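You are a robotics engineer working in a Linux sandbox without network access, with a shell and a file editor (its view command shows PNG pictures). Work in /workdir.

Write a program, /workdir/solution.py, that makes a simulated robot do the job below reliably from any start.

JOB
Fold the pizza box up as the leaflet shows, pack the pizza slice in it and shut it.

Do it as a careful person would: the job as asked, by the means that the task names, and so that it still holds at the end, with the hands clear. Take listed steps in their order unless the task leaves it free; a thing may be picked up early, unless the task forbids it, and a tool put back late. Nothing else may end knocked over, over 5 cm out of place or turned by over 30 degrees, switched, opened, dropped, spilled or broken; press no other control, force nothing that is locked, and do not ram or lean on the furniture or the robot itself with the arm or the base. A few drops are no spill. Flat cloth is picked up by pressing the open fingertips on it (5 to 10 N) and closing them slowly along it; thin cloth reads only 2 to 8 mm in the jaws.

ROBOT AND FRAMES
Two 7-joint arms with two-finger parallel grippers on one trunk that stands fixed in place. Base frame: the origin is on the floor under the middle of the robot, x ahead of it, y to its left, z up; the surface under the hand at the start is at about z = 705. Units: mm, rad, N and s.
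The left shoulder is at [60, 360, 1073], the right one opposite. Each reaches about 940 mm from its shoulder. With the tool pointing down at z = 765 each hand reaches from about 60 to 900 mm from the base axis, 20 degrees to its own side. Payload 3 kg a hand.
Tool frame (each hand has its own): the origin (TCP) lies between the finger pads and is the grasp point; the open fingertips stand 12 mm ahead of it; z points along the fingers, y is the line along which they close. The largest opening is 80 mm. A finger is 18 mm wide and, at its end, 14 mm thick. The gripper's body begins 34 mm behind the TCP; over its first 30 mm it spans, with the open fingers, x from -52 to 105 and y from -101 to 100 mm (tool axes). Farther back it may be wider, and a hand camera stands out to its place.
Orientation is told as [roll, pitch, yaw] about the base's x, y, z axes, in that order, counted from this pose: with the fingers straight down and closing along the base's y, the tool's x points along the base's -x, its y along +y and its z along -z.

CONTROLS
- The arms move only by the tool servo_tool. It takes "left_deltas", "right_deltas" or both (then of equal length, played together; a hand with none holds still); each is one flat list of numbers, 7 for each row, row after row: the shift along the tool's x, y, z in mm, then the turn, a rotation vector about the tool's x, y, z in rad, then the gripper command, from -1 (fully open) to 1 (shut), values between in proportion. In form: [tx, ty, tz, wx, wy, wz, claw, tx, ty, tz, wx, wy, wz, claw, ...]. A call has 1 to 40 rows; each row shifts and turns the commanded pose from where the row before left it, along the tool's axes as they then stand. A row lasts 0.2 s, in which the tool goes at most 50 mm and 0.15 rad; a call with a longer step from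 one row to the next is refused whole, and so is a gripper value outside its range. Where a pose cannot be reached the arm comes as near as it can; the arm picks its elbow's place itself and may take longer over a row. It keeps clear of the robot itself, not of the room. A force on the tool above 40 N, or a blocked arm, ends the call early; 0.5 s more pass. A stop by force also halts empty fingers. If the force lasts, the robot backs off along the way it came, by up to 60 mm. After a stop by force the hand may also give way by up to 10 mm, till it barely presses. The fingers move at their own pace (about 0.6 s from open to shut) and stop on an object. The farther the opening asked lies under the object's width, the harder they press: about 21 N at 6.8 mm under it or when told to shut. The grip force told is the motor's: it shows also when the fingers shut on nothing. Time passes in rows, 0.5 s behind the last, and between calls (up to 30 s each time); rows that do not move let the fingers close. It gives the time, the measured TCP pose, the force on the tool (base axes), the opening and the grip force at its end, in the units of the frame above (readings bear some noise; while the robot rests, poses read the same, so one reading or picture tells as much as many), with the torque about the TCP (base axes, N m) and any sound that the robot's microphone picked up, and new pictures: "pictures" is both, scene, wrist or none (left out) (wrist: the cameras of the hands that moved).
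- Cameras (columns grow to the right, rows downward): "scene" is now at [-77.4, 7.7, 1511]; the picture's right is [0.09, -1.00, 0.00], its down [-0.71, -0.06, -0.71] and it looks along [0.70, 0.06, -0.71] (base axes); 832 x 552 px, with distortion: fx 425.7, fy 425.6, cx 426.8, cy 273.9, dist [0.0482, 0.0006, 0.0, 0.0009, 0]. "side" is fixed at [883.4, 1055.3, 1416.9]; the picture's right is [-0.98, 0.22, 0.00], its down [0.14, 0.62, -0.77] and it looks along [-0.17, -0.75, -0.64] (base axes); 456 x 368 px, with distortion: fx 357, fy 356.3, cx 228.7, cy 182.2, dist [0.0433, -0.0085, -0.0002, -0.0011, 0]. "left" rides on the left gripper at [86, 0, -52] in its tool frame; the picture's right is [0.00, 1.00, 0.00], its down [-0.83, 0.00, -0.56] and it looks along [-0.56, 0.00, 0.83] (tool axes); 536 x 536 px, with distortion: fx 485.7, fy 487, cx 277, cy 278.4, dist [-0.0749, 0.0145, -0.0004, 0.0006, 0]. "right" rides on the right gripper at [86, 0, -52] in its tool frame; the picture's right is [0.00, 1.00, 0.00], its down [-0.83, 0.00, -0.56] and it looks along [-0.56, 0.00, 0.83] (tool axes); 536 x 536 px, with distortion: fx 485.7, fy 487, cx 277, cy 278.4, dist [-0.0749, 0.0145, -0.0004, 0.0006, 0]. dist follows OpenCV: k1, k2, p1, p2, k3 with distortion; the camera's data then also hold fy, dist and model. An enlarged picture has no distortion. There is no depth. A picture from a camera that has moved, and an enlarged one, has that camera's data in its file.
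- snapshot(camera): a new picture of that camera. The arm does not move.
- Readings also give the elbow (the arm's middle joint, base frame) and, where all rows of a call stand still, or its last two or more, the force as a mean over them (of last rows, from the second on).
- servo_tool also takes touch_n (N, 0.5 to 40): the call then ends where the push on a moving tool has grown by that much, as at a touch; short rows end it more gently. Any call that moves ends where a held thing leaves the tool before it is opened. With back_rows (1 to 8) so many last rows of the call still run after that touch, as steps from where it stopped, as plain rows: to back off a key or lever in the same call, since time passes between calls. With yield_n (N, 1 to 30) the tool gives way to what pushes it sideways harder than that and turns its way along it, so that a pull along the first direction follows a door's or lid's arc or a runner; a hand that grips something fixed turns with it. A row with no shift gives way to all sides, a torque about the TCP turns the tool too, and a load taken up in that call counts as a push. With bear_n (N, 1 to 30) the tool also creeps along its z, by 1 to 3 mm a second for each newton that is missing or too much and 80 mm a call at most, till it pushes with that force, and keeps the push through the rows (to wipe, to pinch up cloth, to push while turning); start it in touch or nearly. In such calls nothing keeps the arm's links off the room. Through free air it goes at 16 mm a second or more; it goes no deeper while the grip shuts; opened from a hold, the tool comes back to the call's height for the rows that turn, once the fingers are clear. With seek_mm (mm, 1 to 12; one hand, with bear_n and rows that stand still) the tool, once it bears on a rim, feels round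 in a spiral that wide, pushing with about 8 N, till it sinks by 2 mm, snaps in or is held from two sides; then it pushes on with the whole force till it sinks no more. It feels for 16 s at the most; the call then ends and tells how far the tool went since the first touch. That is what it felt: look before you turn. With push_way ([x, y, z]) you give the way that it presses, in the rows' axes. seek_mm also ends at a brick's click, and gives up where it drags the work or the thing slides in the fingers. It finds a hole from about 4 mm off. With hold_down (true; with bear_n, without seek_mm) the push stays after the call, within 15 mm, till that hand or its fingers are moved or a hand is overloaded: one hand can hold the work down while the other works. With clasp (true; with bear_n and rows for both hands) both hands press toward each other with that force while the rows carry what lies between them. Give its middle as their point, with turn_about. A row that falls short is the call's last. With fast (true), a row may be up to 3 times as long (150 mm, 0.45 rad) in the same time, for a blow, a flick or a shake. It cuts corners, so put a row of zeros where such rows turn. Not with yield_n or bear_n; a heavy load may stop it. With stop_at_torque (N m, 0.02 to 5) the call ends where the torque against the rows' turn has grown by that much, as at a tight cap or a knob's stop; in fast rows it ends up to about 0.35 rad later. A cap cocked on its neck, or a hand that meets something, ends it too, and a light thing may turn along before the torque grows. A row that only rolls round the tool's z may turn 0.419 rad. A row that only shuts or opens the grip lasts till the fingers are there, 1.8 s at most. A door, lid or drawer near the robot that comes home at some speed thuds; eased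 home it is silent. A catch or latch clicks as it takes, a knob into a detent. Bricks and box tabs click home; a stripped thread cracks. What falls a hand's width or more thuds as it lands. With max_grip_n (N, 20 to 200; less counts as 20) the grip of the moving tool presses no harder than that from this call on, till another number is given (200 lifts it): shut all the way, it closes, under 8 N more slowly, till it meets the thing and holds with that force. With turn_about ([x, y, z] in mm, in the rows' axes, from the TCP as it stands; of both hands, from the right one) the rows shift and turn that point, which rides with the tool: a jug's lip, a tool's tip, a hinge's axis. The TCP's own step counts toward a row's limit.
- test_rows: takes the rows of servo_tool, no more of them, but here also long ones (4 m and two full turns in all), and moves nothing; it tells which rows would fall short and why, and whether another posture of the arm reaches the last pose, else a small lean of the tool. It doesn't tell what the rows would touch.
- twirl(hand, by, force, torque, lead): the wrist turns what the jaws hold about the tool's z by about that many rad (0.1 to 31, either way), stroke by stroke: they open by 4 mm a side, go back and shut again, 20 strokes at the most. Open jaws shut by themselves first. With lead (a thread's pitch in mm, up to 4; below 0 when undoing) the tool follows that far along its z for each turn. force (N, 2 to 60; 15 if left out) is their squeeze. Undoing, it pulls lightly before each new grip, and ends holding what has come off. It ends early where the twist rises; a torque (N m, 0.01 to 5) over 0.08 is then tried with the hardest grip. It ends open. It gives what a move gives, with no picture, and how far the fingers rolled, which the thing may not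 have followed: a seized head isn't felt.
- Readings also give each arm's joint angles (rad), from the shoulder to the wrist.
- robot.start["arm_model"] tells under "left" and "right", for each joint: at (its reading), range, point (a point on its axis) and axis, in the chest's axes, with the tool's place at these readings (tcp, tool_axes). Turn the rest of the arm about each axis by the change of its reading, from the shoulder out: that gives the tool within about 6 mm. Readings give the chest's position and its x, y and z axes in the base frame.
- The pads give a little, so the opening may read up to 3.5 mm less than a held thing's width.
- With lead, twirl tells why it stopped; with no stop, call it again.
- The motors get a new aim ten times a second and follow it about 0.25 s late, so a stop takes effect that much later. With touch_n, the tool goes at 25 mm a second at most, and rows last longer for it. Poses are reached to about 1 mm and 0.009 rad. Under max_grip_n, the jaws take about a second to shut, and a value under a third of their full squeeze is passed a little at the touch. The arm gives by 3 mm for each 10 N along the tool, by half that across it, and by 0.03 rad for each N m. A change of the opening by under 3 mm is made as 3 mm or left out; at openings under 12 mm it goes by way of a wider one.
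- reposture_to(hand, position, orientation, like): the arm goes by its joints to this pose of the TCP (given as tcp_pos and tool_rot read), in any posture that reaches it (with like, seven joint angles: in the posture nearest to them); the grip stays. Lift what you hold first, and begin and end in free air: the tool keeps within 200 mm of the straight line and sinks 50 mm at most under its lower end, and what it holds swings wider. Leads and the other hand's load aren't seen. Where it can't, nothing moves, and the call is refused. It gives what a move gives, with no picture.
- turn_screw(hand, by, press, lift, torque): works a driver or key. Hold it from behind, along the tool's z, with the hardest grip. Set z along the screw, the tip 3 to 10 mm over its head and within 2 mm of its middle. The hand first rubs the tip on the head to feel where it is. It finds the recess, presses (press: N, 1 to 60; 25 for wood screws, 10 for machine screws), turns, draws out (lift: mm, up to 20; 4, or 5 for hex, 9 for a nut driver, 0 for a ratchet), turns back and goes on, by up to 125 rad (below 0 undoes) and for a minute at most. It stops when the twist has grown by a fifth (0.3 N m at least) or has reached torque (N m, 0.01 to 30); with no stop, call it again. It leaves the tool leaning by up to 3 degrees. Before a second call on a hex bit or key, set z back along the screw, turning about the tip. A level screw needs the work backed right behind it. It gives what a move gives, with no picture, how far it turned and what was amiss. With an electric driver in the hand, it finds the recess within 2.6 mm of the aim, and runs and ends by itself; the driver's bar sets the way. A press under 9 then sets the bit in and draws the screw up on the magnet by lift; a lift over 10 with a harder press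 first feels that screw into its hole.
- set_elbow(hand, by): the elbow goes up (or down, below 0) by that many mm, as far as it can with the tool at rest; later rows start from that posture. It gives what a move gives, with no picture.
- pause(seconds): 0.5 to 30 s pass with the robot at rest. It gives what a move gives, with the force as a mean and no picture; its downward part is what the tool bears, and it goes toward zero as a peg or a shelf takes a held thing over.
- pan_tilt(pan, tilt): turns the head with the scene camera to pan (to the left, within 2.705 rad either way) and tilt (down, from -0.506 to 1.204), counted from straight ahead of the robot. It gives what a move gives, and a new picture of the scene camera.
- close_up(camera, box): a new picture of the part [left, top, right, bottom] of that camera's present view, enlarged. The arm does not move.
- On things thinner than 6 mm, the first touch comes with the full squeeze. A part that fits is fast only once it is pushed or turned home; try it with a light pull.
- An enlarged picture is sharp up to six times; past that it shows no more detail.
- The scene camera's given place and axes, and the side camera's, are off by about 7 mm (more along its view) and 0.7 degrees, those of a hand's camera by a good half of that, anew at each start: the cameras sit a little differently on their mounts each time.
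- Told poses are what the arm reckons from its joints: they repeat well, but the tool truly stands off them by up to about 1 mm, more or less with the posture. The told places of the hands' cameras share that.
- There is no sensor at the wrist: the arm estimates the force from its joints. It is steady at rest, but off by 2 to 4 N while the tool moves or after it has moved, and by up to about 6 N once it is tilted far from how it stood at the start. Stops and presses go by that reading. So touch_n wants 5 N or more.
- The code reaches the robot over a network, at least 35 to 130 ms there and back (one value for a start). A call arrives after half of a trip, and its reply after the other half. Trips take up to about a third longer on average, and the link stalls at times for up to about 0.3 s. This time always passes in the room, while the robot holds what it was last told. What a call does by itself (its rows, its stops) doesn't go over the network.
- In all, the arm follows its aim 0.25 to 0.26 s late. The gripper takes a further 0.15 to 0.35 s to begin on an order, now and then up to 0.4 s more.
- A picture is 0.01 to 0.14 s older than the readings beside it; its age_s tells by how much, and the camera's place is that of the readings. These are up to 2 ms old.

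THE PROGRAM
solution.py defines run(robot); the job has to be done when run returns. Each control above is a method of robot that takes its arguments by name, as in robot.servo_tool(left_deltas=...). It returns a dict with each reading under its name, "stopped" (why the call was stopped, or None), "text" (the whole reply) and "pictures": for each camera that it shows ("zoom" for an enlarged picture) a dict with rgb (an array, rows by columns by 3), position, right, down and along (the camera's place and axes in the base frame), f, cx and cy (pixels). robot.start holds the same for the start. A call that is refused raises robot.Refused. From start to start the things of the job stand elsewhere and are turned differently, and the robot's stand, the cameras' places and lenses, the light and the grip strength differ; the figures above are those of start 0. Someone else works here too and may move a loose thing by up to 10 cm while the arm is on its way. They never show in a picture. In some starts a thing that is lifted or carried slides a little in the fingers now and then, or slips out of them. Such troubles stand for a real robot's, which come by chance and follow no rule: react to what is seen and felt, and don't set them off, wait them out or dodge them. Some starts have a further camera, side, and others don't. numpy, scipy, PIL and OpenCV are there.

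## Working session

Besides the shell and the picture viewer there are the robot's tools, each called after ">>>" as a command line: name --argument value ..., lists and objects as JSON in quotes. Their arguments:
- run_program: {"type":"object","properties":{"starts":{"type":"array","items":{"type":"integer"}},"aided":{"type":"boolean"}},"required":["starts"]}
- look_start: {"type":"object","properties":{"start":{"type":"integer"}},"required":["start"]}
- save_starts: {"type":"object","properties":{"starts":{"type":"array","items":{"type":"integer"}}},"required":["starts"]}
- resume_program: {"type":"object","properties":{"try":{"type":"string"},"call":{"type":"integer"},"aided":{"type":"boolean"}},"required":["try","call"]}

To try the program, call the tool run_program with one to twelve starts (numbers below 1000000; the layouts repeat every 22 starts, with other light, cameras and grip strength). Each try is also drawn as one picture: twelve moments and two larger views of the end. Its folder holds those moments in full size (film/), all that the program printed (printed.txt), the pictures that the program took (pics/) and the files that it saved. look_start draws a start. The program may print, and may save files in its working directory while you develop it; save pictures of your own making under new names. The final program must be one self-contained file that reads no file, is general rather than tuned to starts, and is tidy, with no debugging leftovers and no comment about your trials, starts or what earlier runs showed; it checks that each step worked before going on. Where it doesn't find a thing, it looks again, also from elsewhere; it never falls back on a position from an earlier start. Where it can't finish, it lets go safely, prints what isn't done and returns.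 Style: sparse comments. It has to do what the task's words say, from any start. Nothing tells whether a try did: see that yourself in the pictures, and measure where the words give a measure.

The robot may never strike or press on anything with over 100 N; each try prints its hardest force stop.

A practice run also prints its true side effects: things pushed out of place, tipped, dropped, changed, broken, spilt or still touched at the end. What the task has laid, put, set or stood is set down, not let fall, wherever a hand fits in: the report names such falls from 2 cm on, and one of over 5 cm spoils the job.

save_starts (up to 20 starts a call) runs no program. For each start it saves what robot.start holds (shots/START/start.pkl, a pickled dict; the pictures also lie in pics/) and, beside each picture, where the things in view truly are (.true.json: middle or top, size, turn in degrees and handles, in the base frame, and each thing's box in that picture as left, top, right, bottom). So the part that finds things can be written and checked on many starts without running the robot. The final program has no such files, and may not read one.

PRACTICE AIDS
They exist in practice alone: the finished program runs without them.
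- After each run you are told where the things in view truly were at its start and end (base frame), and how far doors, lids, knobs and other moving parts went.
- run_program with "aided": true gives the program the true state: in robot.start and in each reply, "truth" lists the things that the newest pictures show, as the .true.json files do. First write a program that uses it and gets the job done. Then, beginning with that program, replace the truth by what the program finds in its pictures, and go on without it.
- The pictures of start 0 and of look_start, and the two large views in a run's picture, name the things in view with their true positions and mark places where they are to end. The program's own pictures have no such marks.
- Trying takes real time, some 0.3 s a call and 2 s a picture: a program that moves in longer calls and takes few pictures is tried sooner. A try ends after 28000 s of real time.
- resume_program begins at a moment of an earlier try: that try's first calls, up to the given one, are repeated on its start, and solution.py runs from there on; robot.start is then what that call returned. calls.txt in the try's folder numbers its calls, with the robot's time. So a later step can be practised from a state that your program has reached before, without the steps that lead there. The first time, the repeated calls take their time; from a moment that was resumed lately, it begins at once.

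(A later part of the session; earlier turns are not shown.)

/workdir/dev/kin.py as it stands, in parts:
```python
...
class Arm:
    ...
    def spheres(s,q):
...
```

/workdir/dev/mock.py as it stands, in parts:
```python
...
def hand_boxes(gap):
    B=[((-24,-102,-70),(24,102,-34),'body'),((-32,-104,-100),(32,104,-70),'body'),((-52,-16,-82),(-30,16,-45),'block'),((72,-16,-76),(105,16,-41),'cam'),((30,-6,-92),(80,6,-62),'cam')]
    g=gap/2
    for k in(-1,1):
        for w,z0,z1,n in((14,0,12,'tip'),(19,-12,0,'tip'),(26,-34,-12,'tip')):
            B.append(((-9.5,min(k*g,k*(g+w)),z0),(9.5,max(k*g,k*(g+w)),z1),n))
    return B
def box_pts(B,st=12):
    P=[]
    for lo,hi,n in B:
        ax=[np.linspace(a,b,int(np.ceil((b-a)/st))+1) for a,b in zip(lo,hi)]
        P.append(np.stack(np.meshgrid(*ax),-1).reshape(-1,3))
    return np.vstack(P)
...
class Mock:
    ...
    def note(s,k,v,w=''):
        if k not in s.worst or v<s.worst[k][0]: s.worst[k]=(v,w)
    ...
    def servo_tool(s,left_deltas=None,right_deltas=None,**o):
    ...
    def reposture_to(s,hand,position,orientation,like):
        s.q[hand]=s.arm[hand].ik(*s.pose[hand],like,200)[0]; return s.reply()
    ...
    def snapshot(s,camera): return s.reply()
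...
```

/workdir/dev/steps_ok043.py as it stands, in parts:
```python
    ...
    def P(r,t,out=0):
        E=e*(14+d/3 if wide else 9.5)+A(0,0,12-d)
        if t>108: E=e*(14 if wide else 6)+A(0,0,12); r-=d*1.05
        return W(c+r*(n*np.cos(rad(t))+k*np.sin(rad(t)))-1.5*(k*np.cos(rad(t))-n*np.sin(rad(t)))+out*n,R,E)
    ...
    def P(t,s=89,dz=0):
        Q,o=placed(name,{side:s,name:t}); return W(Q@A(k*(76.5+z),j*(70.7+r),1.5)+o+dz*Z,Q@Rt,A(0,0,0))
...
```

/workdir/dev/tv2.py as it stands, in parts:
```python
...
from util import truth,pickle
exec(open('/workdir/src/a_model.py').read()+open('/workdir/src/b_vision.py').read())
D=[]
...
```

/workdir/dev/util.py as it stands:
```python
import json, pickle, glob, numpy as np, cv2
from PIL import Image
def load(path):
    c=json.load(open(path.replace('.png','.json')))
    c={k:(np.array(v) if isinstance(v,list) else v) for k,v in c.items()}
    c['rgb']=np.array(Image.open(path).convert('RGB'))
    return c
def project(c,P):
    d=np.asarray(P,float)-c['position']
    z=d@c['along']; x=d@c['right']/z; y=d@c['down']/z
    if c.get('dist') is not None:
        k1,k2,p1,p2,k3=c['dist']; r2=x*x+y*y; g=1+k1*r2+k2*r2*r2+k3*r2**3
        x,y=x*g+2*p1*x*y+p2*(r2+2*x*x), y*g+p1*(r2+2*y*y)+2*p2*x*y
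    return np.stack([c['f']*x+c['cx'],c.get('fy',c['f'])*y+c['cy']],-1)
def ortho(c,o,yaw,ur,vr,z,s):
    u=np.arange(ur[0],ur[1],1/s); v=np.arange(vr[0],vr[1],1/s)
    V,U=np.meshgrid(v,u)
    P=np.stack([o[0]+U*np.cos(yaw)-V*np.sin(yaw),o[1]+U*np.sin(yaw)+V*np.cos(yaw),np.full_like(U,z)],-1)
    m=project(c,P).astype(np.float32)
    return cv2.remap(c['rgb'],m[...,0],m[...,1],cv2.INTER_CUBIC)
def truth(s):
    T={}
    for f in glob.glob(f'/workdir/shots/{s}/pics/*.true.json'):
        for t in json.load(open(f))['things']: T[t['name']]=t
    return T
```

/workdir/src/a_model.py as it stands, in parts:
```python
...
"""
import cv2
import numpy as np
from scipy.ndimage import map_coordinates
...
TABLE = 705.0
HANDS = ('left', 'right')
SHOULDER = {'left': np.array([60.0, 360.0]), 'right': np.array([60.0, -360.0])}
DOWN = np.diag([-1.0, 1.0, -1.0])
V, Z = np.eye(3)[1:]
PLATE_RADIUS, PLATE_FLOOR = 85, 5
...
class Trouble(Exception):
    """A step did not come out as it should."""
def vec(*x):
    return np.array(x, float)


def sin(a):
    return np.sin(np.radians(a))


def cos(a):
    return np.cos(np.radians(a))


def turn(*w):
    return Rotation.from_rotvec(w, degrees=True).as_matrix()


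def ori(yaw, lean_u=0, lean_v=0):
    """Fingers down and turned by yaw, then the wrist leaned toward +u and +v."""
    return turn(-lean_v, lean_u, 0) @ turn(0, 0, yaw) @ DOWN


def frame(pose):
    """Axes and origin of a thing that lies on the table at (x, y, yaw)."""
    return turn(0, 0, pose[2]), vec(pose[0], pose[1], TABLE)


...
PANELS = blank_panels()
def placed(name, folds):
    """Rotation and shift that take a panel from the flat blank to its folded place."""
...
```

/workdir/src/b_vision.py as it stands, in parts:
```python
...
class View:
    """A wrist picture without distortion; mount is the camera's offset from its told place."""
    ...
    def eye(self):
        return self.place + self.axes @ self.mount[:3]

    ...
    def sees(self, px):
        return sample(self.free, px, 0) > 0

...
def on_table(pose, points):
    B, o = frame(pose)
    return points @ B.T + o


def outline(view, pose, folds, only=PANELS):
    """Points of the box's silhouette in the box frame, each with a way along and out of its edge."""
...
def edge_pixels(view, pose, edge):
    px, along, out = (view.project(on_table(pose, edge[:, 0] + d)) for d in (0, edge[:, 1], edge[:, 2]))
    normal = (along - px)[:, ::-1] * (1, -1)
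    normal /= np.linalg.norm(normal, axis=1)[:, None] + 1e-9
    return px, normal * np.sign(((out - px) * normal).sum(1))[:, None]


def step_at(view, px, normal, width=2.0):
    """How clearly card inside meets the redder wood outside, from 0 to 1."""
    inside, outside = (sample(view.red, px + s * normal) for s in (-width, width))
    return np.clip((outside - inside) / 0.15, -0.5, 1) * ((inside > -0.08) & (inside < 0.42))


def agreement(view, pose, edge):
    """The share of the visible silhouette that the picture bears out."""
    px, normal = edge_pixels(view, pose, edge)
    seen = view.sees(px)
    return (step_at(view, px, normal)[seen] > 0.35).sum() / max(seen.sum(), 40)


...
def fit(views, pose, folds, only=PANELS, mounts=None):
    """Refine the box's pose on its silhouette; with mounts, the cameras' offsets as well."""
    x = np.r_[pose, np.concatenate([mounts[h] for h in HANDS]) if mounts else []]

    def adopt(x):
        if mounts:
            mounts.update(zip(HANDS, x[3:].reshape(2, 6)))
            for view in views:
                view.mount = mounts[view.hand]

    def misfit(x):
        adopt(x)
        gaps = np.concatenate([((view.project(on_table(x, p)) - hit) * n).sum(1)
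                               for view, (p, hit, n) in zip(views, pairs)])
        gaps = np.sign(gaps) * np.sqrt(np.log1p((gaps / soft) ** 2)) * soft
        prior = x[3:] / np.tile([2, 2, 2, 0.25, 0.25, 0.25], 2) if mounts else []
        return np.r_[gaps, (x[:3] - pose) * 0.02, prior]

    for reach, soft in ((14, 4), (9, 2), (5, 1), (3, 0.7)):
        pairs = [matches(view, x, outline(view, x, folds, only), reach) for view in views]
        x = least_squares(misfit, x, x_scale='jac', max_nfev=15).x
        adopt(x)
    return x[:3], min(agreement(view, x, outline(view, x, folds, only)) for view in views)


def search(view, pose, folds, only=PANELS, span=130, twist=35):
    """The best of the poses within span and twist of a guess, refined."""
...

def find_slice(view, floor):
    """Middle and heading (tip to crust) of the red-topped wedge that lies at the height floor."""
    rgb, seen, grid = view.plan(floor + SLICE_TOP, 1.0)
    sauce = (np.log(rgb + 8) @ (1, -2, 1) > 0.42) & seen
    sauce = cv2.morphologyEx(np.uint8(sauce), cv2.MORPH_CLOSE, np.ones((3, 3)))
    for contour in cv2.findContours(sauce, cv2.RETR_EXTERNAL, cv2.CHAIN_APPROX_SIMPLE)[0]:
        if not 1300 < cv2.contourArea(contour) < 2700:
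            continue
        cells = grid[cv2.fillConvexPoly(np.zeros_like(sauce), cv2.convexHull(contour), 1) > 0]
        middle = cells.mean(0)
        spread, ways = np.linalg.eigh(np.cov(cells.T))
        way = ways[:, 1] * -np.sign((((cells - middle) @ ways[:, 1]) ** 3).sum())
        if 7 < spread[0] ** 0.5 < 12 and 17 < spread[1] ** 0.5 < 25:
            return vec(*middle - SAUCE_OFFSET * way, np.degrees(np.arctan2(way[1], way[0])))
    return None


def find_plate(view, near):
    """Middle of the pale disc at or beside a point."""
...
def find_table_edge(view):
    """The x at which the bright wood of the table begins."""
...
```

```bash
cd /workdir; python3 - <<'E'
s=open('src/a_model.py').read()
s=s.replace("import cv2\n","from typing import NamedTuple\n\nimport cv2\n").replace("V, Z = np.eye(3)[1:]","U, V, Z = np.eye(3)").replace("30, 11\n","30, 5.5\n")
s+='''

def family(names):
    """These panels and all that hang on them."""
    children = [name for name, panel in PANELS.items() if panel[0] in names]
    return set(names) | (family(children) if children else set())
'''
open('src/a_model.py','w').write(s)
s=open('src/b_vision.py').read()
s=s.replace('''

def find_slice(''','''

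def read_angle(view, pose, folds, name, angles):
    """The one of these angles of a panel with which the silhouette fits the picture best."""
    def score(angle):
        px, normal = edge_pixels(view, pose, outline(view, pose, {**folds, name: angle}))
        return (np.clip(step_at(view, px, normal), 0, 0.7) - 0.35)[view.sees(px)].sum()

    scores = np.array([score(angle) for angle in angles])
    return angles[np.convolve(np.pad(scores, 1, 'edge'), (1, 2, 1), 'valid').argmax()]


def find_slice(''')
open('src/b_vision.py','w').write(s)
E
cat > src/c_rig.py <<'E'


# ---------------------------------------------------------------- moving

TCP, TIP = vec(0, 0, 0), vec(0, 0, 12)
LENS, GAZE = vec(86, 0, -52), vec(-0.56, 0, 0.83)
OPEN = 80


class Aim(NamedTuple):
    """A pose of the TCP, with the opening to ask for and the length of the rows that lead there."""
    place: np.ndarray
    axes: np.ndarray
    gap: float = None
    step: float = 40

    def but(self, up=0, **changes):
        return self._replace(place=self.place + up * Z, **changes)

    def at_least(self, height):
        return self.but(up=max(0, TABLE + height - self.place[2]), step=40)

    def heading(self, hand):
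        """The yaw, counted within the range of that arm's wrist."""
        x, y = self.place[:2] - SHOULDER[hand]
        least = np.degrees(np.arctan2(y, x)) - (225 if hand == 'left' else 135)
        z, w = Rotation.from_matrix(self.axes @ DOWN).as_quat()[2:]
        return (np.degrees(2 * np.arctan2(z, w)) - least) % 360 + least


def twist(start, end):
    return Rotation.from_matrix(start.axes.T @ end.axes).as_rotvec()


class Rig:
    """Leads the hands along lists of aims, given in the frame of the box."""

    def __init__(self, robot):
        self.robot, self.now = robot, robot.start
        self.pose = None
        self.aim = {hand: self.measured(hand).but(gap=min(self.gap(hand), OPEN)) for hand in HANDS}
        self.strained = set()
        self.clicks = 0

    def measured(self, hand):
        R = Rotation.from_euler('xyz', self.now[hand + '_tool_rot']).as_matrix() @ DOWN
        return Aim(vec(*self.now[hand + '_tcp_pos']), R)

    def sync(self, hand):
        self.aim[hand] = self.measured(hand).but(gap=self.aim[hand].gap)

    def gap(self, hand):
        return self.now[hand + '_finger_gap']

    def tip(self, hand, tool=TIP):
        (B, o), now = frame(self.pose), self.measured(hand)
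        return B.T @ (now.place + now.axes @ tool - o)

    def force(self, hand):
        return frame(self.pose)[0].T @ self.now[hand + '_contact_force']

    def at(self, point, R, tool=TIP, pose=None, **how):
        """The aim that puts a point of the tool on a point of the box (or of the thing at pose)."""
        B, o = frame(self.pose if pose is None else pose)
        return Aim(o + B @ (point - R @ tool), B @ R, **how)

    def rows(self, hand, way):
        rows = [self.aim[hand]]
        for aim in way:
            last = rows[-1]
            shift, w = aim.place - last.place, twist(last, aim)
            count = np.ceil(max(np.linalg.norm(shift) / aim.step, np.linalg.norm(w) / 0.13, 1) - 1e-6)
            gap = last.gap if aim.gap is None else aim.gap
            rows += [Aim(last.place + s * shift, last.axes @ turn(*np.degrees(s * w)), gap)
                     for s in np.arange(1, count + 1) / count]
        return rows[1:]

    def play(self, ways, may_slip=False, **options):
        rows = {hand: self.rows(hand, way) for hand, way in ways.items()}
        count = max(map(len, rows.values()))
        for first in range(0, count, 40):
            before, deltas = dict(self.aim), {hand + '_deltas': [] for hand in rows}
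            for i in range(first, min(first + 40, count)):
                for hand in rows:
                    last, aim = before[hand], rows[hand][min(i, len(rows[hand]) - 1)]
                    row = *last.axes.T @ (aim.place - last.place), *twist(last, aim), 1 - aim.gap / 40
                    deltas[hand + '_deltas'] += map(float, row)
                    before[hand] = aim
            self.now = self.robot.servo_tool(**deltas, pictures='none', **options)
            self.aim = before
            self.clicks += self.now['text'].count('click')
            short = max(np.linalg.norm(self.measured(hand).place - self.aim[hand].place) for hand in rows)
            stretched = 'out of reach' in self.now['text']
            if self.now['stopped'] or stretched or 'bear_n' in options:
                for hand in rows:
                    self.sync(hand)
                    self.strained.add(hand)
            if self.now['stopped']:
                if may_slip and 'held thing' in self.now['text']:
                    return
                raise Trouble(self.now['stopped'])
            if stretched and short > 8 and 'bear_n' not in options:
                raise Trouble('the arm does not reach')

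    def move(self, hand, *way, **options):
        self.play({hand: way}, **options)

    def pause(self, seconds):
        self.now = self.robot.pause(seconds=seconds)

    def swing(self, hand, goal, height=150):
        """Up, over and round to above a goal, no lower than height."""
        if hand in self.strained:
            start = self.aim[hand].but(up=25, step=13)
            self.move(hand, start, start.at_least(height))
            self.sync(hand)
        start, goal = self.aim[hand].at_least(height), goal.at_least(height)
        a, b = start.heading(hand), goal.heading(hand)
        between = [Aim(start.place + s * (goal.place - start.place), ori(a + s * (b - a)), goal.gap)
                   for s in np.linspace(0, 1, int(abs(b - a) // 100) + 2)[1:-1]]
        self.move(hand, start, *between, goal)
        if hand in self.strained:
            self.sync(hand)
            self.strained.discard(hand)

    def bear(self, hand, force, rows=12, **options):
        self.move(hand, *[self.aim[hand]] * rows, bear_n=force, **options)

    def press(self, hand, point, R, force, gap=OPEN, stay=True):
        """Put the fingertips on the card and bear down."""
        lowest = 8 * abs(R[2, 0]) + (gap / 2 + 13) * abs(R[2, 1])
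        spot = self.at(point + lowest * Z, R, gap=gap)
        self.swing(hand, spot.but(up=100))
        self.move(hand, spot.but(up=12, step=25), spot.but(up=1, step=5))
        self.bear(hand, force, 8, hold_down=stay, push_way=[float(x) for x in -spot.axes[2]])
        if abs(self.tip(hand)[2] - lowest - point[2]) > 9:
            raise Trouble('the fingers did not come to rest on the card')

    def pinch(self, hand, grip, opening, thickness=(1.2, 5)):
        """Come down astride a standing panel and shut the jaws on it."""
        self.swing(hand, grip.but(up=45, gap=opening), 110)
        self.move(hand, grip.but(up=45, step=40), grip.but(step=20), grip.but(gap=0), max_grip_n=20)
        self.move(hand, *[grip] * 3)
        if not thickness[0] < self.gap(hand) < thickness[1]:
            raise Trouble('the jaws did not close on the card')

    def let_go(self, hand, opening, rise=50):
        here = self.aim[hand].but(gap=opening)
        self.move(hand, *[here] * 3, here.but(up=rise))

    def elbow_out(self, hand, angle):
        joints = np.array(self.now[hand + '_joint angles'])
        joints -= (np.radians(angle) + joints[0]) * vec(1, 0, -1, 0, 0.8, 0, 0.5)
        self.now = self.robot.reposture_to(hand=hand, position=self.now[hand + '_tcp_pos'],
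                                           orientation=self.now[hand + '_tool_rot'], like=joints.tolist())
        self.sync(hand)
E
cat > src/d_job.py <<'E'


# ---------------------------------------------------------------- the job

MIDDLE = vec(650, 150, 0)

# name: point on the crease, way to the free edge, length, the tool's axes for prying and for pushing
EDGES = {
    'near': (vec(-76.5, -35, 0), -U, 59.3, ori(-90, 5, 2), ori(-90, 0, 2)),
    'far': (vec(76.5, -35, 0), U, 59.3, ori(-90, -5, 2), ori(-90, 0, 2)),
    'top': (vec(0, -136.5, 0), -V, 61, ori(0, 0, 5), ori(0)),
    'near_wing': (vec(-72, 234, 0), -U, 48, ori(-90, 5, 5), ori(-90, 0, 5)),
    'far_wing': (vec(72, 234, 0), U, 48, ori(-90, -5, 5), ori(-90, 0, 5)),
    'flap': (vec(0, 271, 0), V, 49.5, ori(0, 0, -5), ori(-90, 0, 10))}

# hand, point on the card, the tool's axes, opening
ON_INNER = 'right', vec(0, -168, 3), ori(90, 0, -15), OPEN
ON_INNER_END = 'right', vec(0, -182, 3), ori(90, 0, -18), OPEN
ON_LID = 'left', vec(0, 155, 3), ori(-90, 0, 20), OPEN
OVER_TRAY = 'right', vec(0, 152, 3), ori(90, 0, -25), 44
ON_WALL = 'right', vec(86, -66, 62), ori(90, 0, -28), OPEN

# hand, the v looked at, the tool's yaw and lean
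FROM_BEHIND = 'left', 90, -90, 0
FROM_FRONT = 'right', -60, 90, 0
AT_LID = 'left', 240, -90, 0
AT_FLAP = 'left', 220, 0, 12
BACK_CREASE = vec(0, 74.1, 1.5)
SLICE_WIDTH = 35.3


def roomiest(yaws, within, beyond, edge, on_table):
    """The pose of the box with the most to spare; the rules are points of it, a place and a distance."""
    x, y, yaw = np.meshgrid(np.arange(450, 780, 5.0), np.arange(-100, 350, 5.0), yaws)

    def spot(u, v):
        return np.stack([x + u * cos(yaw) - v * sin(yaw), y + u * sin(yaw) + v * cos(yaw)], -1)

    spare = [most - np.linalg.norm(spot(*p) - place, axis=-1) for p, place, most in within]
    spare += [np.linalg.norm(spot(*p) - place, axis=-1) - least for p, place, least in beyond]
    spare += [spot(*p)[..., 0] - edge for p in on_table]
    best = (np.exp(-np.array(spare) / 12).sum(0) + 0.003 * np.abs(yaw)).argmin()
    return vec(x.flat[best], y.flat[best], yaw.flat[best])


class Job(Rig):

    def __init__(self, robot):
        super().__init__(robot)
        self.mounts = {hand: np.zeros(6) for hand in HANDS}
        self.folds = dict.fromkeys(PANELS, 0.0)
        self.sure = set(PANELS)
        self.plate = self.edge = self.holding = self.last_look = None

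    def steps(self):
        return [('finding the blank, the plate and the table edge', self.survey),
                ('sliding the blank to where both hands reach', self.place_blank),
                ('the near side', lambda: self.fold_side('near')),
                ('the far side', lambda: self.fold_side('far')),
                ('the far back ear', lambda: self.fold_ear('far_back', ON_INNER_END, -90, 138)),
                ('the near back ear', lambda: self.fold_ear('near_back', ON_INNER_END, 90, 138)),
                ('the near front ear', lambda: self.fold_ear('near_front', ON_LID, 90, 145)),
                ('the far front ear', lambda: self.fold_ear('far_front', ON_LID, 90, 145)),
                ('the front wall', self.raise_front),
                ('the inner wall', self.roll_inner),
                ('moving the tray to where both hands reach', self.place_tray),
                ('the near wing', lambda: self.fold_wing('near_wing')),
                ('the far wing', lambda: self.fold_wing('far_wing')),
                ('the flap', self.fold_flap),
                ('the back wall', self.raise_back),
                ('packing the slice', self.pack),
                ('shutting the lid', self.shut)]

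    # ------------------------------------------------------------ looking

    def view(self, hand):
        self.now = self.robot.snapshot(camera=hand)
        return View(self.now['pictures'][hand], hand, self.mounts[hand])

    def vantage(self, v, yaw, lean, distance=400, pose=None):
        R = turn(0, 0, yaw) @ ori(0, lean)
        return self.at(v * V, R, LENS + distance * GAZE, pose, gap=OPEN)

    def look(self, hand, *where, **how):
        clear = 240 if hand == 'left' and self.folds['back'] else 150
        self.swing(hand, self.vantage(*where, **how), clear)
        return self.view(hand)

    def locate(self, view, only, span=130):
        pose, quality = fit([view], self.pose, self.folds, only)
        if quality < 0.6:
            pose, quality = max((pose, quality), search(view, self.pose, self.folds, only, span),
                                key=lambda found: found[1])
        if quality > 0.4:
            self.pose = pose
        return quality > 0.4

    def see(self, lookout, **ranges):
        """Find the box anew, and the angle of each named panel within its range."""
        self.last_look = lookout, ranges
        hand, v, yaw, lean = lookout
        self.sure -= family(ranges)
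        for aside, distance in ((0, 400), (20, 480), (-20, 480)):
            view = self.look(hand, v, yaw + aside, lean, distance)
            if self.locate(view, self.sure):
                break
        else:
            raise Trouble('the box is not to be seen')
        for name, (least, most) in ranges.items():
            self.folds[name] = read_angle(view, self.pose, self.folds, name, np.arange(least, most, 2.0))
        return view

    def survey(self):
        self.pose = MIDDLE
        if not self.locate(self.view('left'), PANELS, 170):
            self.see(FROM_BEHIND)
        self.plate = self.edge = None
        for x, y in ((540, -170), (470, -150), (640, -230), (620, -90)):
            view = self.look('right', 0, 0, 19, 420, pose=(x, y, 0))
            piece = find_slice(view, PLATE_FLOOR)
            if self.plate is None and piece is not None:
                self.plate = find_plate(view, piece)
            self.edge = self.edge or find_table_edge(view)
            if self.plate is not None and self.edge:
                return
        raise Trouble('the plate or the edge of the table is not to be seen')

    def calibrate(self):
        """Work out how the cameras sit on the hands, from views of the blank from three sides."""
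        views = [self.look(*lookout) for lookout in (
            ('left', 170, 90, 0), ('left', 130, 0, 12), FROM_BEHIND,
            ('right', -130, -90, 12), ('right', -70, 0, 12), FROM_FRONT)]
        mounts = dict(self.mounts)
        pose, quality = fit(views, self.pose, self.folds, PANELS, mounts)
        if quality < 0.5:
            raise Trouble('the views of the blank do not agree')
        self.pose, self.mounts = pose, mounts

    # ------------------------------------------------------------ holding and shifting

    def hold(self, spot, force):
        """One hand keeps the card down; the hand that did so before stays till it is needed."""
        if self.holding != (id(spot), force):
            hand, point, R, gap = spot
            self.press(hand, point, R, force, gap)
            self.holding = id(spot), force

    def slide(self, goal):
        spots = {'left': (vec(0, 215, 3), ori(-90)), 'right': (vec(-45, -100, 3), ori(0, -15))}
        for hand, (point, R) in spots.items():
            self.press(hand, point, R, 8, gap=0, stay=False)
        change = 1.08 * (goal - self.pose)  # the fingertips slip a little on the card
        count = int(max(np.hypot(*change[:2]) + 4 * abs(change[2]), 12) // 12)
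        poses = [self.pose + change * i / count for i in range(1, count + 1)]
        ways = {hand: [self.at(vec(*point[:2], self.tip(hand)[2]), R, pose=pose) for pose in poses]
                for hand, (point, R) in spots.items()}
        self.pose = goal
        self.play(ways, bear_n=8)
        self.swing('right', self.vantage(*FROM_FRONT[1:]))

    def place_blank(self):
        plate, left, right = self.plate, SHOULDER['left'], SHOULDER['right']
        goal = roomiest(
            np.arange(-15, 11, 2.5),
            [((47, -38), right, 780), ((146, -35), left, 780)],
            [((-150, -35), left, 320), ((-72, -200), plate, 95), ((72, -200), plate, 95),
             ((0, -240), plate, 95), ((0, -290), plate, 75)],
            self.edge, [(-62, -182), (-62, 155)])
        for _ in range(4):
            self.see(FROM_BEHIND)
            if np.hypot(*(goal - self.pose)[:2]) < 12 and abs(goal[2] - self.pose[2]) < 3:
                return self.calibrate()
            self.slide(goal)
        raise Trouble('the blank does not follow the hands')

    def place_tray(self):
        self.holding = None
        self.see(FROM_BEHIND)
        self.elbow_out('left', 55)
        plate, left, right = self.plate, SHOULDER['left'], SHOULDER['right']
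        goal = roomiest(
            [5],
            [((-13, 152), right, 820), ((86, -66), right, 780)],
            [((-130, 234), left, 350), *[((u, -76), plate, 120) for u in (-77, 0, 77)]],
            self.edge, [(-80, -74), (-80, 74), (-60, 234)])
        wall = vec(0, -70.6, 26)
        self.pinch('right', self.at(wall, ori(0)), 30, (7, 11))
        self.pose = goal
        self.move('right', self.at(wall + 0.5 * Z, ori(0), step=12), self.at(wall, ori(0)))
        self.let_go('right', 24, 70)
        self.see(AT_LID)
        if np.hypot(*(goal - self.pose)[:2]) > 15 or abs(goal[2] - self.pose[2]) > 6:
            raise Trouble('the tray did not follow the hand')

    # ------------------------------------------------------------ folding

    def pry(self, hand, name, to=65):
        """Raise a flat panel by the friction of the shut fingers on its edge."""
        crease, way, length, R, _ = EDGES[name]
        face = vec(0, -14 * np.sign(R[:, 1] @ way), 12)

        def at(r, z, step=40):
            return self.at(crease + r * way + z * Z, R, face, gap=0, step=step)

        self.swing(hand, at(length + 10, 80), 100)
        self.move(hand, at(length + 7, 10, 25), at(length + 6, -2, 2))
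        z = self.tip(hand, face)[2] + 0.4
        self.move(hand, at(length + 6, z, 1.5), at(length + 3, z, 1.5))
        idle = self.force(hand) @ way
        for r in length - np.arange(0, 20, 1.5):
            self.move(hand, at(r, z, 1.5))
            if self.force(hand) @ way - idle > 9:
                break
        arm = length - 3
        self.move(hand, *[at(r - arm * (1 - cos(t)), z + arm * sin(t), 1.5 if t <= 10 else 2.5)
                          for t in range(5, to + 1, 5)])
        self.move(hand, *[at((length + 4) * cos(t), (length + 4) * sin(t), 10)
                          for t in np.linspace(to - 10, 30, 4)], at(length + 15, 32))
        self.folds[name] = 0.45 * to

    def push(self, hand, name, to, seconds, force=0):
        """Bend a raised panel well past upright and keep it there; card springs back by two fifths."""
        crease, way, length, _, R = EDGES[name]
        start = self.folds[name]
        depth = min(length / 4, length * sin(start) - 8)
        side = -np.round(R.T @ way)

        def at(r, t, out=0, step=40):
            touch = side * (14 + depth / 3 if side[1] else 9.5) + TIP - depth * Z
            if t > 108:
                touch, r = side * (14 if side[1] else 6) + TIP, r - 1.05 * depth
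            radial, normal = way * cos(t) + Z * sin(t), Z * cos(t) - way * sin(t)
            return self.at(crease + r * radial + 1.5 * (Z - normal) + out * way, R, touch, gap=0, step=step)

        self.swing(hand, at(length, start + 15, 30), 90)
        self.move(hand, at(length, start + 15, 30, 15), at(length, start, 12, 10))
        self.move(hand, *[at(length - 1, t, step=5) for t in np.linspace(start, to, 16)])
        if force:
            self.bear(hand, force, 15)
        self.pause(seconds)
        self.folds[name] = rest = 0.6 * (to + force / 2)
        self.move(hand, *[at(length, t, step=8) for t in np.linspace(to, rest - 15, 7)],
                  at(length, rest - 15, 20))

    def stand_up(self, name, lookout, *pushing):
        """Pry a panel off the table if it still lies there, then push it over."""
        if self.folds[name] < 18:
            self.pry(lookout[0], name)
            self.see(lookout, **{name: (0, 110)})
            if self.folds[name] < 18:
                raise Trouble('the panel did not lift')
        self.push(lookout[0], name, *pushing)

    def expect(self, name, lookout, least, most):
        self.see(lookout, **{name: (0, 120)})
        if not least <= self.folds[name] <= most:
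            raise Trouble(f'the panel stands at {self.folds[name]:.0f} degrees')

    def fold_side(self, name):
        self.hold(ON_INNER, 25)
        self.stand_up(name, FROM_BEHIND, 135, 6, 24)
        self.folds.update({name + '_front': -11, name + '_back': -11})  # bent out by the floor
        self.expect(name, FROM_BEHIND, 82, 96)

    def fold_ear(self, name, held_at, yaw, to):
        self.hold(held_at, 12)
        hand = 'left' if held_at[0] == 'right' else 'right'
        side, hinge = PANELS[name][:2]
        grip = vec(*np.sign(hinge) * (127.5, 114.7), 1.5)
        held = placed(name, {side: 90})[0].T @ ori(yaw)

        def at(angle, upright=89):
            R, t = placed(name, {side: upright, name: angle})
            return self.at(R @ grip + t, R @ held, TCP)

        start, rest = self.folds[name], 0.6 * to
        self.pinch(hand, at(start, self.folds[side]), 40)
        self.move(hand, at(start), *map(at, np.linspace(start, to, 20)))
        self.pause(8)
        self.folds[name] = rest
        self.move(hand, *map(at, np.linspace(to, rest, 8)), at(rest, self.folds[side]))
        self.let_go(hand, 24)

    def raise_front(self):
        """Stand the inner wall up, then pull the front wall up by it."""
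        self.hold(ON_LID, 22)
        self.stand_up('top', FROM_FRONT, 140, 8)
        self.expect('top', FROM_FRONT, 55, 120)
        held = placed('inner', {'top': 90})[0].T @ ori(0)

        def at(front, slope, step=40):
            R, t = placed('inner', {'front': front, 'top': (slope - front) / 2, 'inner': (slope - front) / 2})
            return self.at(R @ vec(0, -190, 1.5) + t, R @ held, TCP, step=step)

        self.pinch('right', at(0, 78), 40)
        self.move('right', *[at(93 * s, 78 + 34 * s, 5) for s in np.linspace(0, 1, 13)])
        self.pause(8)
        self.folds.update(front=50, top=29, inner=29)
        self.move('right', *[at(front, 112) for front in np.linspace(93, 55, 5)])
        self.let_go('right', 40, 40)

    def roll_inner(self):
        """One finger backs the front wall while the other rolls the inner wall down into the slots."""
        self.hold(ON_LID, 22)

        def at(v, z, lean, gap, step=40):
            return self.at(vec(0, v, z), ori(0, 0, -lean), vec(0, -gap / 2, 12), gap=gap, step=step)

        self.swing('right', at(-180, 110, 40, 45), 130)
        self.move('right', at(-165, 58, 40, 45, 20), max_grip_n=200)
        for v, z, lean in ((-122, 41, 42), (-98, 43, 46), (-77, 45, 46), (-76.5, 52, 20), (-76.5, 55, 0)):
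            self.move('right', at(v, z, lean, 45, 5), may_slip=True)
        for force in (10, 15):
            self.bear('right', force, may_slip=True)
        self.move('right', self.aim['right'].but(up=9), may_slip=True)
        self.sync('right')
        self.move('right', *[at(-76, 22, 0, gap) for gap in range(42, 17, -3)],
                  *[at(-76, 22, 0, 20).but(gap=0)] * 4, may_slip=True)
        for _ in range(7):  # rocking walks the tabs over the floor
            gap = self.gap('right')
            if gap < 10.5:
                break
            self.move('right', *[at(-76, 22, lean, max(gap - 2 - i / 3, 9.4)).but(gap=0) for i, lean in
                                 enumerate((2, 4, 6, 8, 10, 12, 12, 12, 9, 6, 3, 0, 0, 0))], may_slip=True)
        else:
            raise Trouble('the inner wall does not go home')
        self.move('right', *[at(-77, 22, 0, 13)] * 5, may_slip=True)
        self.bear('right', 22, may_slip=True)
        self.move('right', self.aim['right'].but(up=12, gap=24, step=4), may_slip=True)
        self.swing('right', self.at(vec(0, -90, 120), ori(0), gap=30), 110)
        if not self.clicks:
            raise Trouble('the tabs did not click')
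        self.folds.update(near=89, far=89, near_front=90, far_front=90, front=90, top=90, inner=90)
        self.sure |= {'near', 'far', 'front', 'top'}

    def fold_wing(self, name):
        self.hold(OVER_TRAY, 24)
        self.stand_up(name, AT_LID, 160, 8)
        self.expect(name, AT_LID, 86, 110)

    def fold_flap(self):
        """The flap stays short of square: it is what wedges the lid shut."""
        self.hold(OVER_TRAY, 24)
        self.stand_up('flap', AT_FLAP, 115, 6)
        self.expect('flap', AT_FLAP, 56, 84)

    def lid_slope(self):
        R, t = placed('lid', self.folds)
        _, v, z = R @ vec(0, 271, 1.5) + t - BACK_CREASE
        return np.degrees(np.arctan2(z, v))

    def behind_lid(self, u, slope, out, R, tool, step):
        """An open hand at the lid's far edge, where that has turned about the back crease."""
        point = BACK_CREASE + u * U + 197 * (V * cos(slope) + Z * sin(slope)) + out * V
        return self.at(point, R, tool, gap=OPEN, step=step)

    def hoist_lid(self):
        """Lift the lid by a wing, so that it stays high enough for a finger to get under it."""
        wing, start = self.folds['near_wing'], self.folds['back']
        held = placed('near_wing', {'near_wing': 90})[0].T @ ori(-90, 0, 3)

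        def at(back):
            R, t = placed('near_wing', {'near_wing': wing - back / 8, 'back': back})
            return self.at(R @ vec(-109, 212, 1.5) + t, turn(-back / 3, 0, 0) @ R @ held, TCP, step=8)

        self.pinch('left', at(start), 30)
        self.move('left', *map(at, np.linspace(start, 60, 13)))
        self.pause(5)
        self.folds.update(back=17, lid=6)
        self.move('left', *map(at, np.linspace(60, 24, 5)))
        self.let_go('left', 30)

    def raise_back(self):
        self.hold(ON_WALL, 18)
        if self.lid_slope() < 15:
            self.hoist_lid()
            self.see(AT_FLAP, back=(0, 60))
            if self.lid_slope() < 15:
                raise Trouble('the lid did not lift')

        def at(slope, out=0, step=8):
            R = ori(-90, 0, np.interp(slope, (20, 85), (30, 20)))
            return self.behind_lid(86, slope, out, R, vec(-11, 0, 0), step)

        start = max(self.lid_slope() - 10, 10)
        self.swing('left', at(start, 50), 240)
        self.move('left', at(start, 50, 25), at(start, 12, 12), *map(at, np.linspace(start, 91, 13)))
        self.pause(6)
        self.folds.update(back=36, lid=8)
        self.move('left', *[at(slope, step=15) for slope in np.linspace(91, 38, 5)], at(36, 40, 40))
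        self.see(AT_FLAP, back=(0, 70))
        if self.lid_slope() < 30:
            raise Trouble('the back wall did not stay up')

    # ------------------------------------------------------------ packing and shutting

    def packed(self):
        piece = find_slice(self.see(FROM_FRONT), 3)
        if piece is None:
            return False
        B, o = frame(self.pose)
        corners = (on_table(piece, vec((-51, 0, 0), (51, 25, 0), (51, -25, 0))) - o) @ B
        return bool((np.abs(corners[:, :2]) < 74).all())

    def slice_floor(self, piece):
        return PLATE_FLOOR if np.linalg.norm(piece[:2] - self.plate) < 60 else 0

    def seek_slice(self):
        for dx, dy, distance in ((0, 0, 340), (-60, 0, 460), (-60, -110, 440), (-60, 110, 440)):
            view = self.look('right', 0, 0, 12, distance, pose=(*self.plate + (dx, dy), 0))
            piece = find_slice(view, PLATE_FLOOR)
            if piece is not None:
                plate = find_plate(view, piece)
                self.plate = self.plate if plate is None else plate
                return piece
        raise Trouble('the slice is not to be seen')

    def take_slice(self):
        """Close softly on the slice, once it has been seen to lie still under the hand."""
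        piece = self.seek_slice()
        for _ in range(4):
            floor, facing = self.slice_floor(piece), 0 if cos(piece[2]) > -0.2 else 180
            grip = self.at(vec(8, 0, floor + 30), ori(facing), TCP, piece, gap=SLICE_WIDTH + 16)
            self.swing('right', grip.but(up=70), 100)
            seen = find_slice(self.view('right'), floor)
            if seen is not None and np.hypot(*(seen - piece)[:2]) < 3 and abs(sin(seen[2] - piece[2])) < 0.05:
                break
            piece = self.seek_slice() if seen is None else seen
        else:
            raise Trouble('the slice does not lie still')
        self.move('right', grip.but(step=20), max_grip_n=20)
        self.move('right', grip.but(gap=SLICE_WIDTH + 7))
        self.move('right', grip.but(gap=SLICE_WIDTH - 4.5))
        if self.now['right_gripper_force'] < 1.2:
            raise Trouble('the jaws closed beside the slice')
        return grip.but(gap=None), facing

    def set_down(self, place):
        self.move('right', place.but(up=10, step=15), place.but(step=4))
        self.move('right', place.but(gap=SLICE_WIDTH + 11))
        self.move('right', place.but(up=90, step=20))

    def pack(self):
        self.holding = None
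        if self.packed():
            return
        watched = agreement(self.view('left'), self.pose, self.folds)
        grip, facing = self.take_slice()
        place = self.at(vec(8 * cos(facing), 3, 33.5), ori(facing), TCP)
        self.move('right', grip.but(up=20, step=7), grip.but(up=72, step=15), place.but(up=74, step=20))
        if agreement(self.view('left'), self.pose, self.folds) < 0.5 * watched:
            self.move('right', grip.but(up=72, step=20))
            self.set_down(grip)
            raise Trouble('the box has been moved')
        self.set_down(place)
        if not self.packed():
            raise Trouble('the slice is not in the box')

    def shut(self):
        self.hold(ON_WALL, 18)

        def behind(slope, out=0, step=8):
            R = ori(0, 0, np.interp(slope, (40, 85), (42, 36)))
            return self.behind_lid(0, slope, out, R, vec(0, -57, 0), step)

        def on_lid(lid, r):
            (Q, t), R = placed('lid', {'back': 90, 'lid': lid}), ori(0, 0, 37)
            point = Q @ vec(0, 133 + r, -7 * abs(R[:, 1] @ Q[:, 2])) + t
            return self.at(point, R, vec(0, -47, 12), step=4)

        def astride(lid, step=40):
            """One fingertip behind the back wall, the other on the lid."""
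            return self.at(vec(0, 76.3, 48), ori(0, 0, 10 + 0.94 * (90 - lid)), vec(0, 40, 11.5), step=step)

        def on_flap(lid, flap, r, off=0, step=40):
            (Q, t), R = placed('flap', {'back': 90, 'lid': lid, 'flap': flap}), ori(90, 0, -40)
            return self.at(Q @ vec(0, 271 + r, -off - 8 * abs(R[:, 0] @ Q[:, 2])) + t, R, gap=0, step=step)

        start = self.lid_slope() - 13
        self.swing('left', behind(start, 40), 240)
        self.move('left', behind(start, 15, 25), *map(behind, np.linspace(start, 85, 7)))
        self.move('left', *[on_lid(*x) for x in ((0, 110), (15, 90), (30, 79), (43, 79))])
        self.holding = None
        self.move('right', self.at(vec(86, -74, 76), ori(90, 0, -28), step=5),
                  self.at(vec(86, -125, 100), ori(90, 0, -35), step=15),
                  self.at(vec(0, -135, 140), ori(90, 0, -40), gap=0, step=20))
        self.sync('right')
        self.move('left', on_lid(52, 79), astride(61, 4))
        self.move('right', on_flap(61, 52, 35, 10, 15),
                  *[on_flap(61, flap, 35, step=4) for flap in np.linspace(52, 116, 8)])
        for lid, flap, r in ((65, 115, 33), (68, 114, 29), (72, 109, 22), (75, 105, 16)):
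            self.play({'left': [astride(lid)] * 2, 'right': [on_flap(lid, flap, r)] * 2})
        self.move('right', on_flap(75, 105, 16, 20, 5), self.at(vec(0, -130, 130), ori(90, 0, -30), step=20))
        self.move('left', *map(astride, np.linspace(75, 91, 9)))
        self.pause(8)
        self.folds.update(back=88, lid=92, flap=88, near_wing=90, far_wing=90)
        last = self.aim['left']
        away = frame(self.pose)[0] @ V
        self.move('left', Aim(last.place + 4 * away + 15 * Z, last.axes, step=3),
                  Aim(last.place + 10 * away + 120 * Z, last.axes, step=20))
        self.swing('right', self.vantage(*FROM_FRONT[1:]))
        self.pause(3)
        self.see(FROM_BEHIND, lid=(0, 98))
        if self.folds['lid'] + self.folds['back'] < 174:
            raise Trouble('the lid did not stay shut')

    # ------------------------------------------------------------ when a step fails

    def free_hands(self):
        """Let go of what is pinched and lift both hands clear."""
        self.holding = None
        for hand in HANDS:
            self.sync(hand)
            if self.now[hand + '_gripper_force'] > 1 and self.gap(hand) > 1:
                self.move(hand, self.aim[hand].but(gap=min(self.gap(hand) + 14, OPEN)), may_slip=True)
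        self.play({hand: [self.aim[hand].but(up=30, step=8), self.aim[hand].but(up=30).at_least(250)]
                   for hand in HANDS}, may_slip=True)
        self.strained.update(HANDS)

    def recover(self):
        self.free_hands()
        if self.last_look:
            for hand, *where in (FROM_FRONT, FROM_BEHIND):
                self.swing(hand, self.vantage(*where))
            lookout, ranges = self.last_look
            self.see(lookout, **ranges)


def attempt(job, step, tries=4):
    for i in range(tries):
        try:
            if i:
                job.recover()
            step()
            return True
        except (Trouble, job.robot.Refused) as trouble:
            print(f'  {trouble}')
    return False


def run(robot):
    job = Job(robot)
    steps = job.steps()
    for i, (name, step) in enumerate(steps):
        if not attempt(job, step):
            try:
                job.free_hands()
            except (Trouble, robot.Refused) as trouble:
                print(f'  {trouble}')
            print('Not done:', '; '.join(name for name, _ in steps[i:]))
            return
    print('The box is folded, packed and shut.')
E
python3 - <<'E'
s=open('/workdir/src/b_vision.py').read()
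s=s.replace('''def agreement(view, pose, edge):
    """The share of the visible silhouette that the picture bears out."""
    px, normal = edge_pixels(view, pose, edge)
''','''def agreement(view, pose, folds, only=PANELS):
    """The share of the visible silhouette that the picture bears out."""
    px, normal = edge_pixels(view, pose, outline(view, pose, folds, only))
''').replace("agreement(view, x, outline(view, x, folds, only))","agreement(view, x, folds, only)")
open('/workdir/src/b_vision.py','w').write(s)
E
cat > src/mk <<'E'
#!/bin/bash
cd /workdir/src; cat a_model.py b_vision.py c_rig.py d_job.py $(for x in "$@"; do echo $x.py; done) > ../solution.py; python3 -m py_compile ../solution.py
E
chmod +x src/mk; src/mk; wc solution.py; python3 - <<'E'
import sys; sys.path.insert(0,'/workdir/dev')
from util import *
for s in (0,12,17,6):
    T=truth(s)
    print(s,[(n,t.get('centre'),t.get('size'),t.get('yaw'),t.get('foot_top_z')) for n,t in T.items() if not n.startswith('pizza box ') or 'leaf' in n])
E
```

```text
 1004  5578 45889 solution.py
0 [('pizza box', [685.0, 222.0, 706.0], [153.0, 148.0, 3.0], 1.0, [705.0, 708.0]), ('pizza slice', [682.0, -125.0, 726.0], [50.0, 103.0, 33.0], -88.0, [710.0, 743.0]), ('pizza plate', [687.0, -125.0, 714.0], [170.0, 170.0, 17.0], -88.0, [705.0, 722.0])]
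12 [('pizza box', [601.0, 223.0, 706.0], [153.0, 148.0, 3.0], 26.0, [705.0, 708.0]), ('pizza slice', [560.0, -74.0, 726.0], [50.0, 103.0, 33.0], -89.0, [710.0, 743.0]), ('pizza plate', [565.0, -74.0, 714.0], [170.0, 170.0, 17.0], -89.0, [705.0, 722.0])]
17 [('pizza box', [729.0, 169.0, 706.0], [153.0, 148.0, 3.0], -17.0, [705.0, 708.0]), ('pizza slice', [769.0, -116.0, 726.0], [50.0, 103.0, 33.0], -97.0, [710.0, 743.0]), ('pizza plate', [774.0, -117.0, 714.0], [170.0, 170.0, 17.0], -97.0, [705.0, 722.0]), ('coffee mill crank', [890.0, -487.0, 903.0], None, None, None)]
6 [('pizza box', [727.0, 214.0, 706.0], [153.0, 148.0, 3.0], 19.0, [705.0, 708.0]), ('pizza slice', [752.0, -138.0, 726.0], [50.0, 103.0, 33.0], -75.0, [710.0, 743.0]), ('pizza plate', [756.0, -137.0, 714.0], [170.0, 170.0, 17.0], -75.0, [705.0, 722.0])]
```

```bash
cd /workdir; cat > dev/mock2.py <<'E'
"""python3 dev/mock2.py START... : kinematic dry run of src/*.py; prints the tight margins of each step"""
import sys,os,types; sys.path.insert(0,'/workdir/dev')
os.environ['OMP_NUM_THREADS']='1'; os.environ['OPENBLAS_NUM_THREADS']='1'
from mock import *
from util import truth
import json
EDGE={0:480,6:535,17:568,21:480}
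try: EDGE.update({int(k):v for k,v in json.load(open('/workdir/dev/edges.json')).items()})
except Exception: pass
def dry(start,verbose=False,only=None):
    m=types.ModuleType('sol'); exec(''.join(open(f'/workdir/src/{n}.py').read() for n in('a_model','b_vision','c_rig','d_job')),m.__dict__)
    m.R0=m.DOWN; m.rpy=lambda r:Rot.from_euler('xyz',r).as_matrix()@m.DOWN
    r=Mock(start,m); r.quiet=True; T=truth(start%22); r.plate=np.array(T['pizza plate']['centre'][:2]); b=T['pizza box']; sl=T['pizza slice']
    edge=EDGE.get(start%22,r.plate[0]-210); true=m.vec(*b['centre'][:2],b['yaw']); job=m.Job(r); job.pose=true
    class G:
        a=property(lambda s:job.folds); B=property(lambda s:m.frame(job.pose)[0]); o=property(lambda s:m.frame(job.pose)[1])
    r.g=G(); st=dict(n=0,packed=False,gap=None,seen=0)
    check=r.check
    def check2(D):
        check(D)
        for h in r.arm:
            p,R=r.pose[h]; P=box_pts(hand_boxes(r.gap[h]),60)@R.T+p; C,rad=r.arm[h].spheres(r.q[h]); P=np.vstack([P,C]); rad=np.r_[np.zeros(len(P)-len(C)),rad]
            r.note('leaf',(np.maximum(np.maximum(edge+455+0.2*(P[:,2]-705)-P[:,0],P[:,2]-970),130-P[:,1])-rad).min())
            r.note('junk',(np.maximum(np.maximum(edge+260-P[:,0],P[:,2]-903),P[:,1]-(r.plate[1]-200))-rad).min())
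    r.check=check2
    job.view=lambda h:None
    def locate(view,only,span=0):
        if st['seen']<1: job.pose=true
        st['seen']+=1; return True
    job.locate=locate
    m.fit=lambda v,p,*a:(p,1); m.agreement=lambda *a:1
    m.read_angle=lambda v,p,f,n,a:{'near':88,'far':88}.get(n,f[n]) if f[n]>80 else f[n]
    m.find_slice=lambda v,fl:m.vec(*job.pose[:2],job.pose[2]) if st['packed'] else (None if fl==3 else m.vec(*sl['centre'][:2],sl['yaw']+90))
    m.find_plate=lambda *a:r.plate; m.find_table_edge=lambda v:edge
    def force(h): st['n']+=1; return (0 if st['n']%5==1 else 99)*m.EDGES[st['name']][1]
    job.force=force; pry=job.pry
    def pry2(h,n,*a): st['name']=n; st['n']=0; pry(h,n,*a)
    job.pry=pry2; job.clicks=1; r.start['right_gripper_force']=3
    job.gap=lambda h:9.4 if job.folds['front']>40 and h=='right' else 2.7
    sd=job.set_down
    def sd2(p): sd(p); st['packed']=True
    job.set_down=sd2
    lim={'arms':15,'ltab':8,'rtab':8,'lreach':12,'rreach':12,'llim':4,'rlim':4,'plate':8,'lerr':-1,'rerr':-1,'lhop':-15,'rhop':-15,'leaf':25,'junk':20}
    if verbose: lim.update(lbox=4,rbox=4)
    out=[]; poses=[]
    for i,(name,step) in enumerate(job.steps()):
        t0=r.t
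        if i==15: pl=r.plate; r.plate=None; job.plate=pl; m.find_plate=lambda *a:pl; r.check=check
        step()
        bad=' '.join(f"{k}={v[0]:.0f}{'('+v[1]+')' if v[1] else ''}" for k,v in sorted(r.worst.items()) if k in lim and v[0]<lim[k]+(10 if verbose and lim[k]>0 else 0))
        if verbose: print(f'{name[:22]:22s} {r.t-t0:4.0f}s',bad)
        elif bad: out.append(f'{i}:{bad}')
        if i in(1,10): poses.append(tuple(int(x) for x in job.pose))
        r.worst={}
    print(start,round(edge),*poses,f't={r.t:.0f}','; '.join(out),flush=True)
if __name__=='__main__':
    for s in sys.argv[1:]: dry(int(s),len(sys.argv)==2)
E
time python3 dev/mock2.py 0
```

```text
finding the blank, the    1s 
sliding the blank to w   58s rlim=0(q7)
the near side            53s 
the far side             47s arms=13(8-15)
the far back ear         34s 
the near back ear        29s 
the near front ear       36s 
the far front ear        28s 
the front wall           81s arms=-4(7-11) rbox=8(body/inner)
the inner wall           30s rbox=-18(body/inner) rtab=18
moving the tray to whe   12s rbox=10(body/front)
the near wing            51s arms=17(15-15) lbox=9(body/near_wing) rbox=8(cam/base) rtab=11
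the far wing             43s arms=17(15-15) lbox=9(body/far_wing) rbox=8(cam/base) rtab=11
the flap                 41s rbox=8(cam/base) rtab=11
the back wall            62s arms=-17(lhand-8) lbox=1(body/flap) ltab=17 rbox=13(cam/near_back)
packing the slice        24s rbox=6(body/front)
shutting the lid         61s lbox=-23(arm/flap) ltab=15
0 480 (575, 190, -2) (600, 95, 5) t=692 
real	0m38.532s
user	0m37.672s
sys	0m0.142s
```

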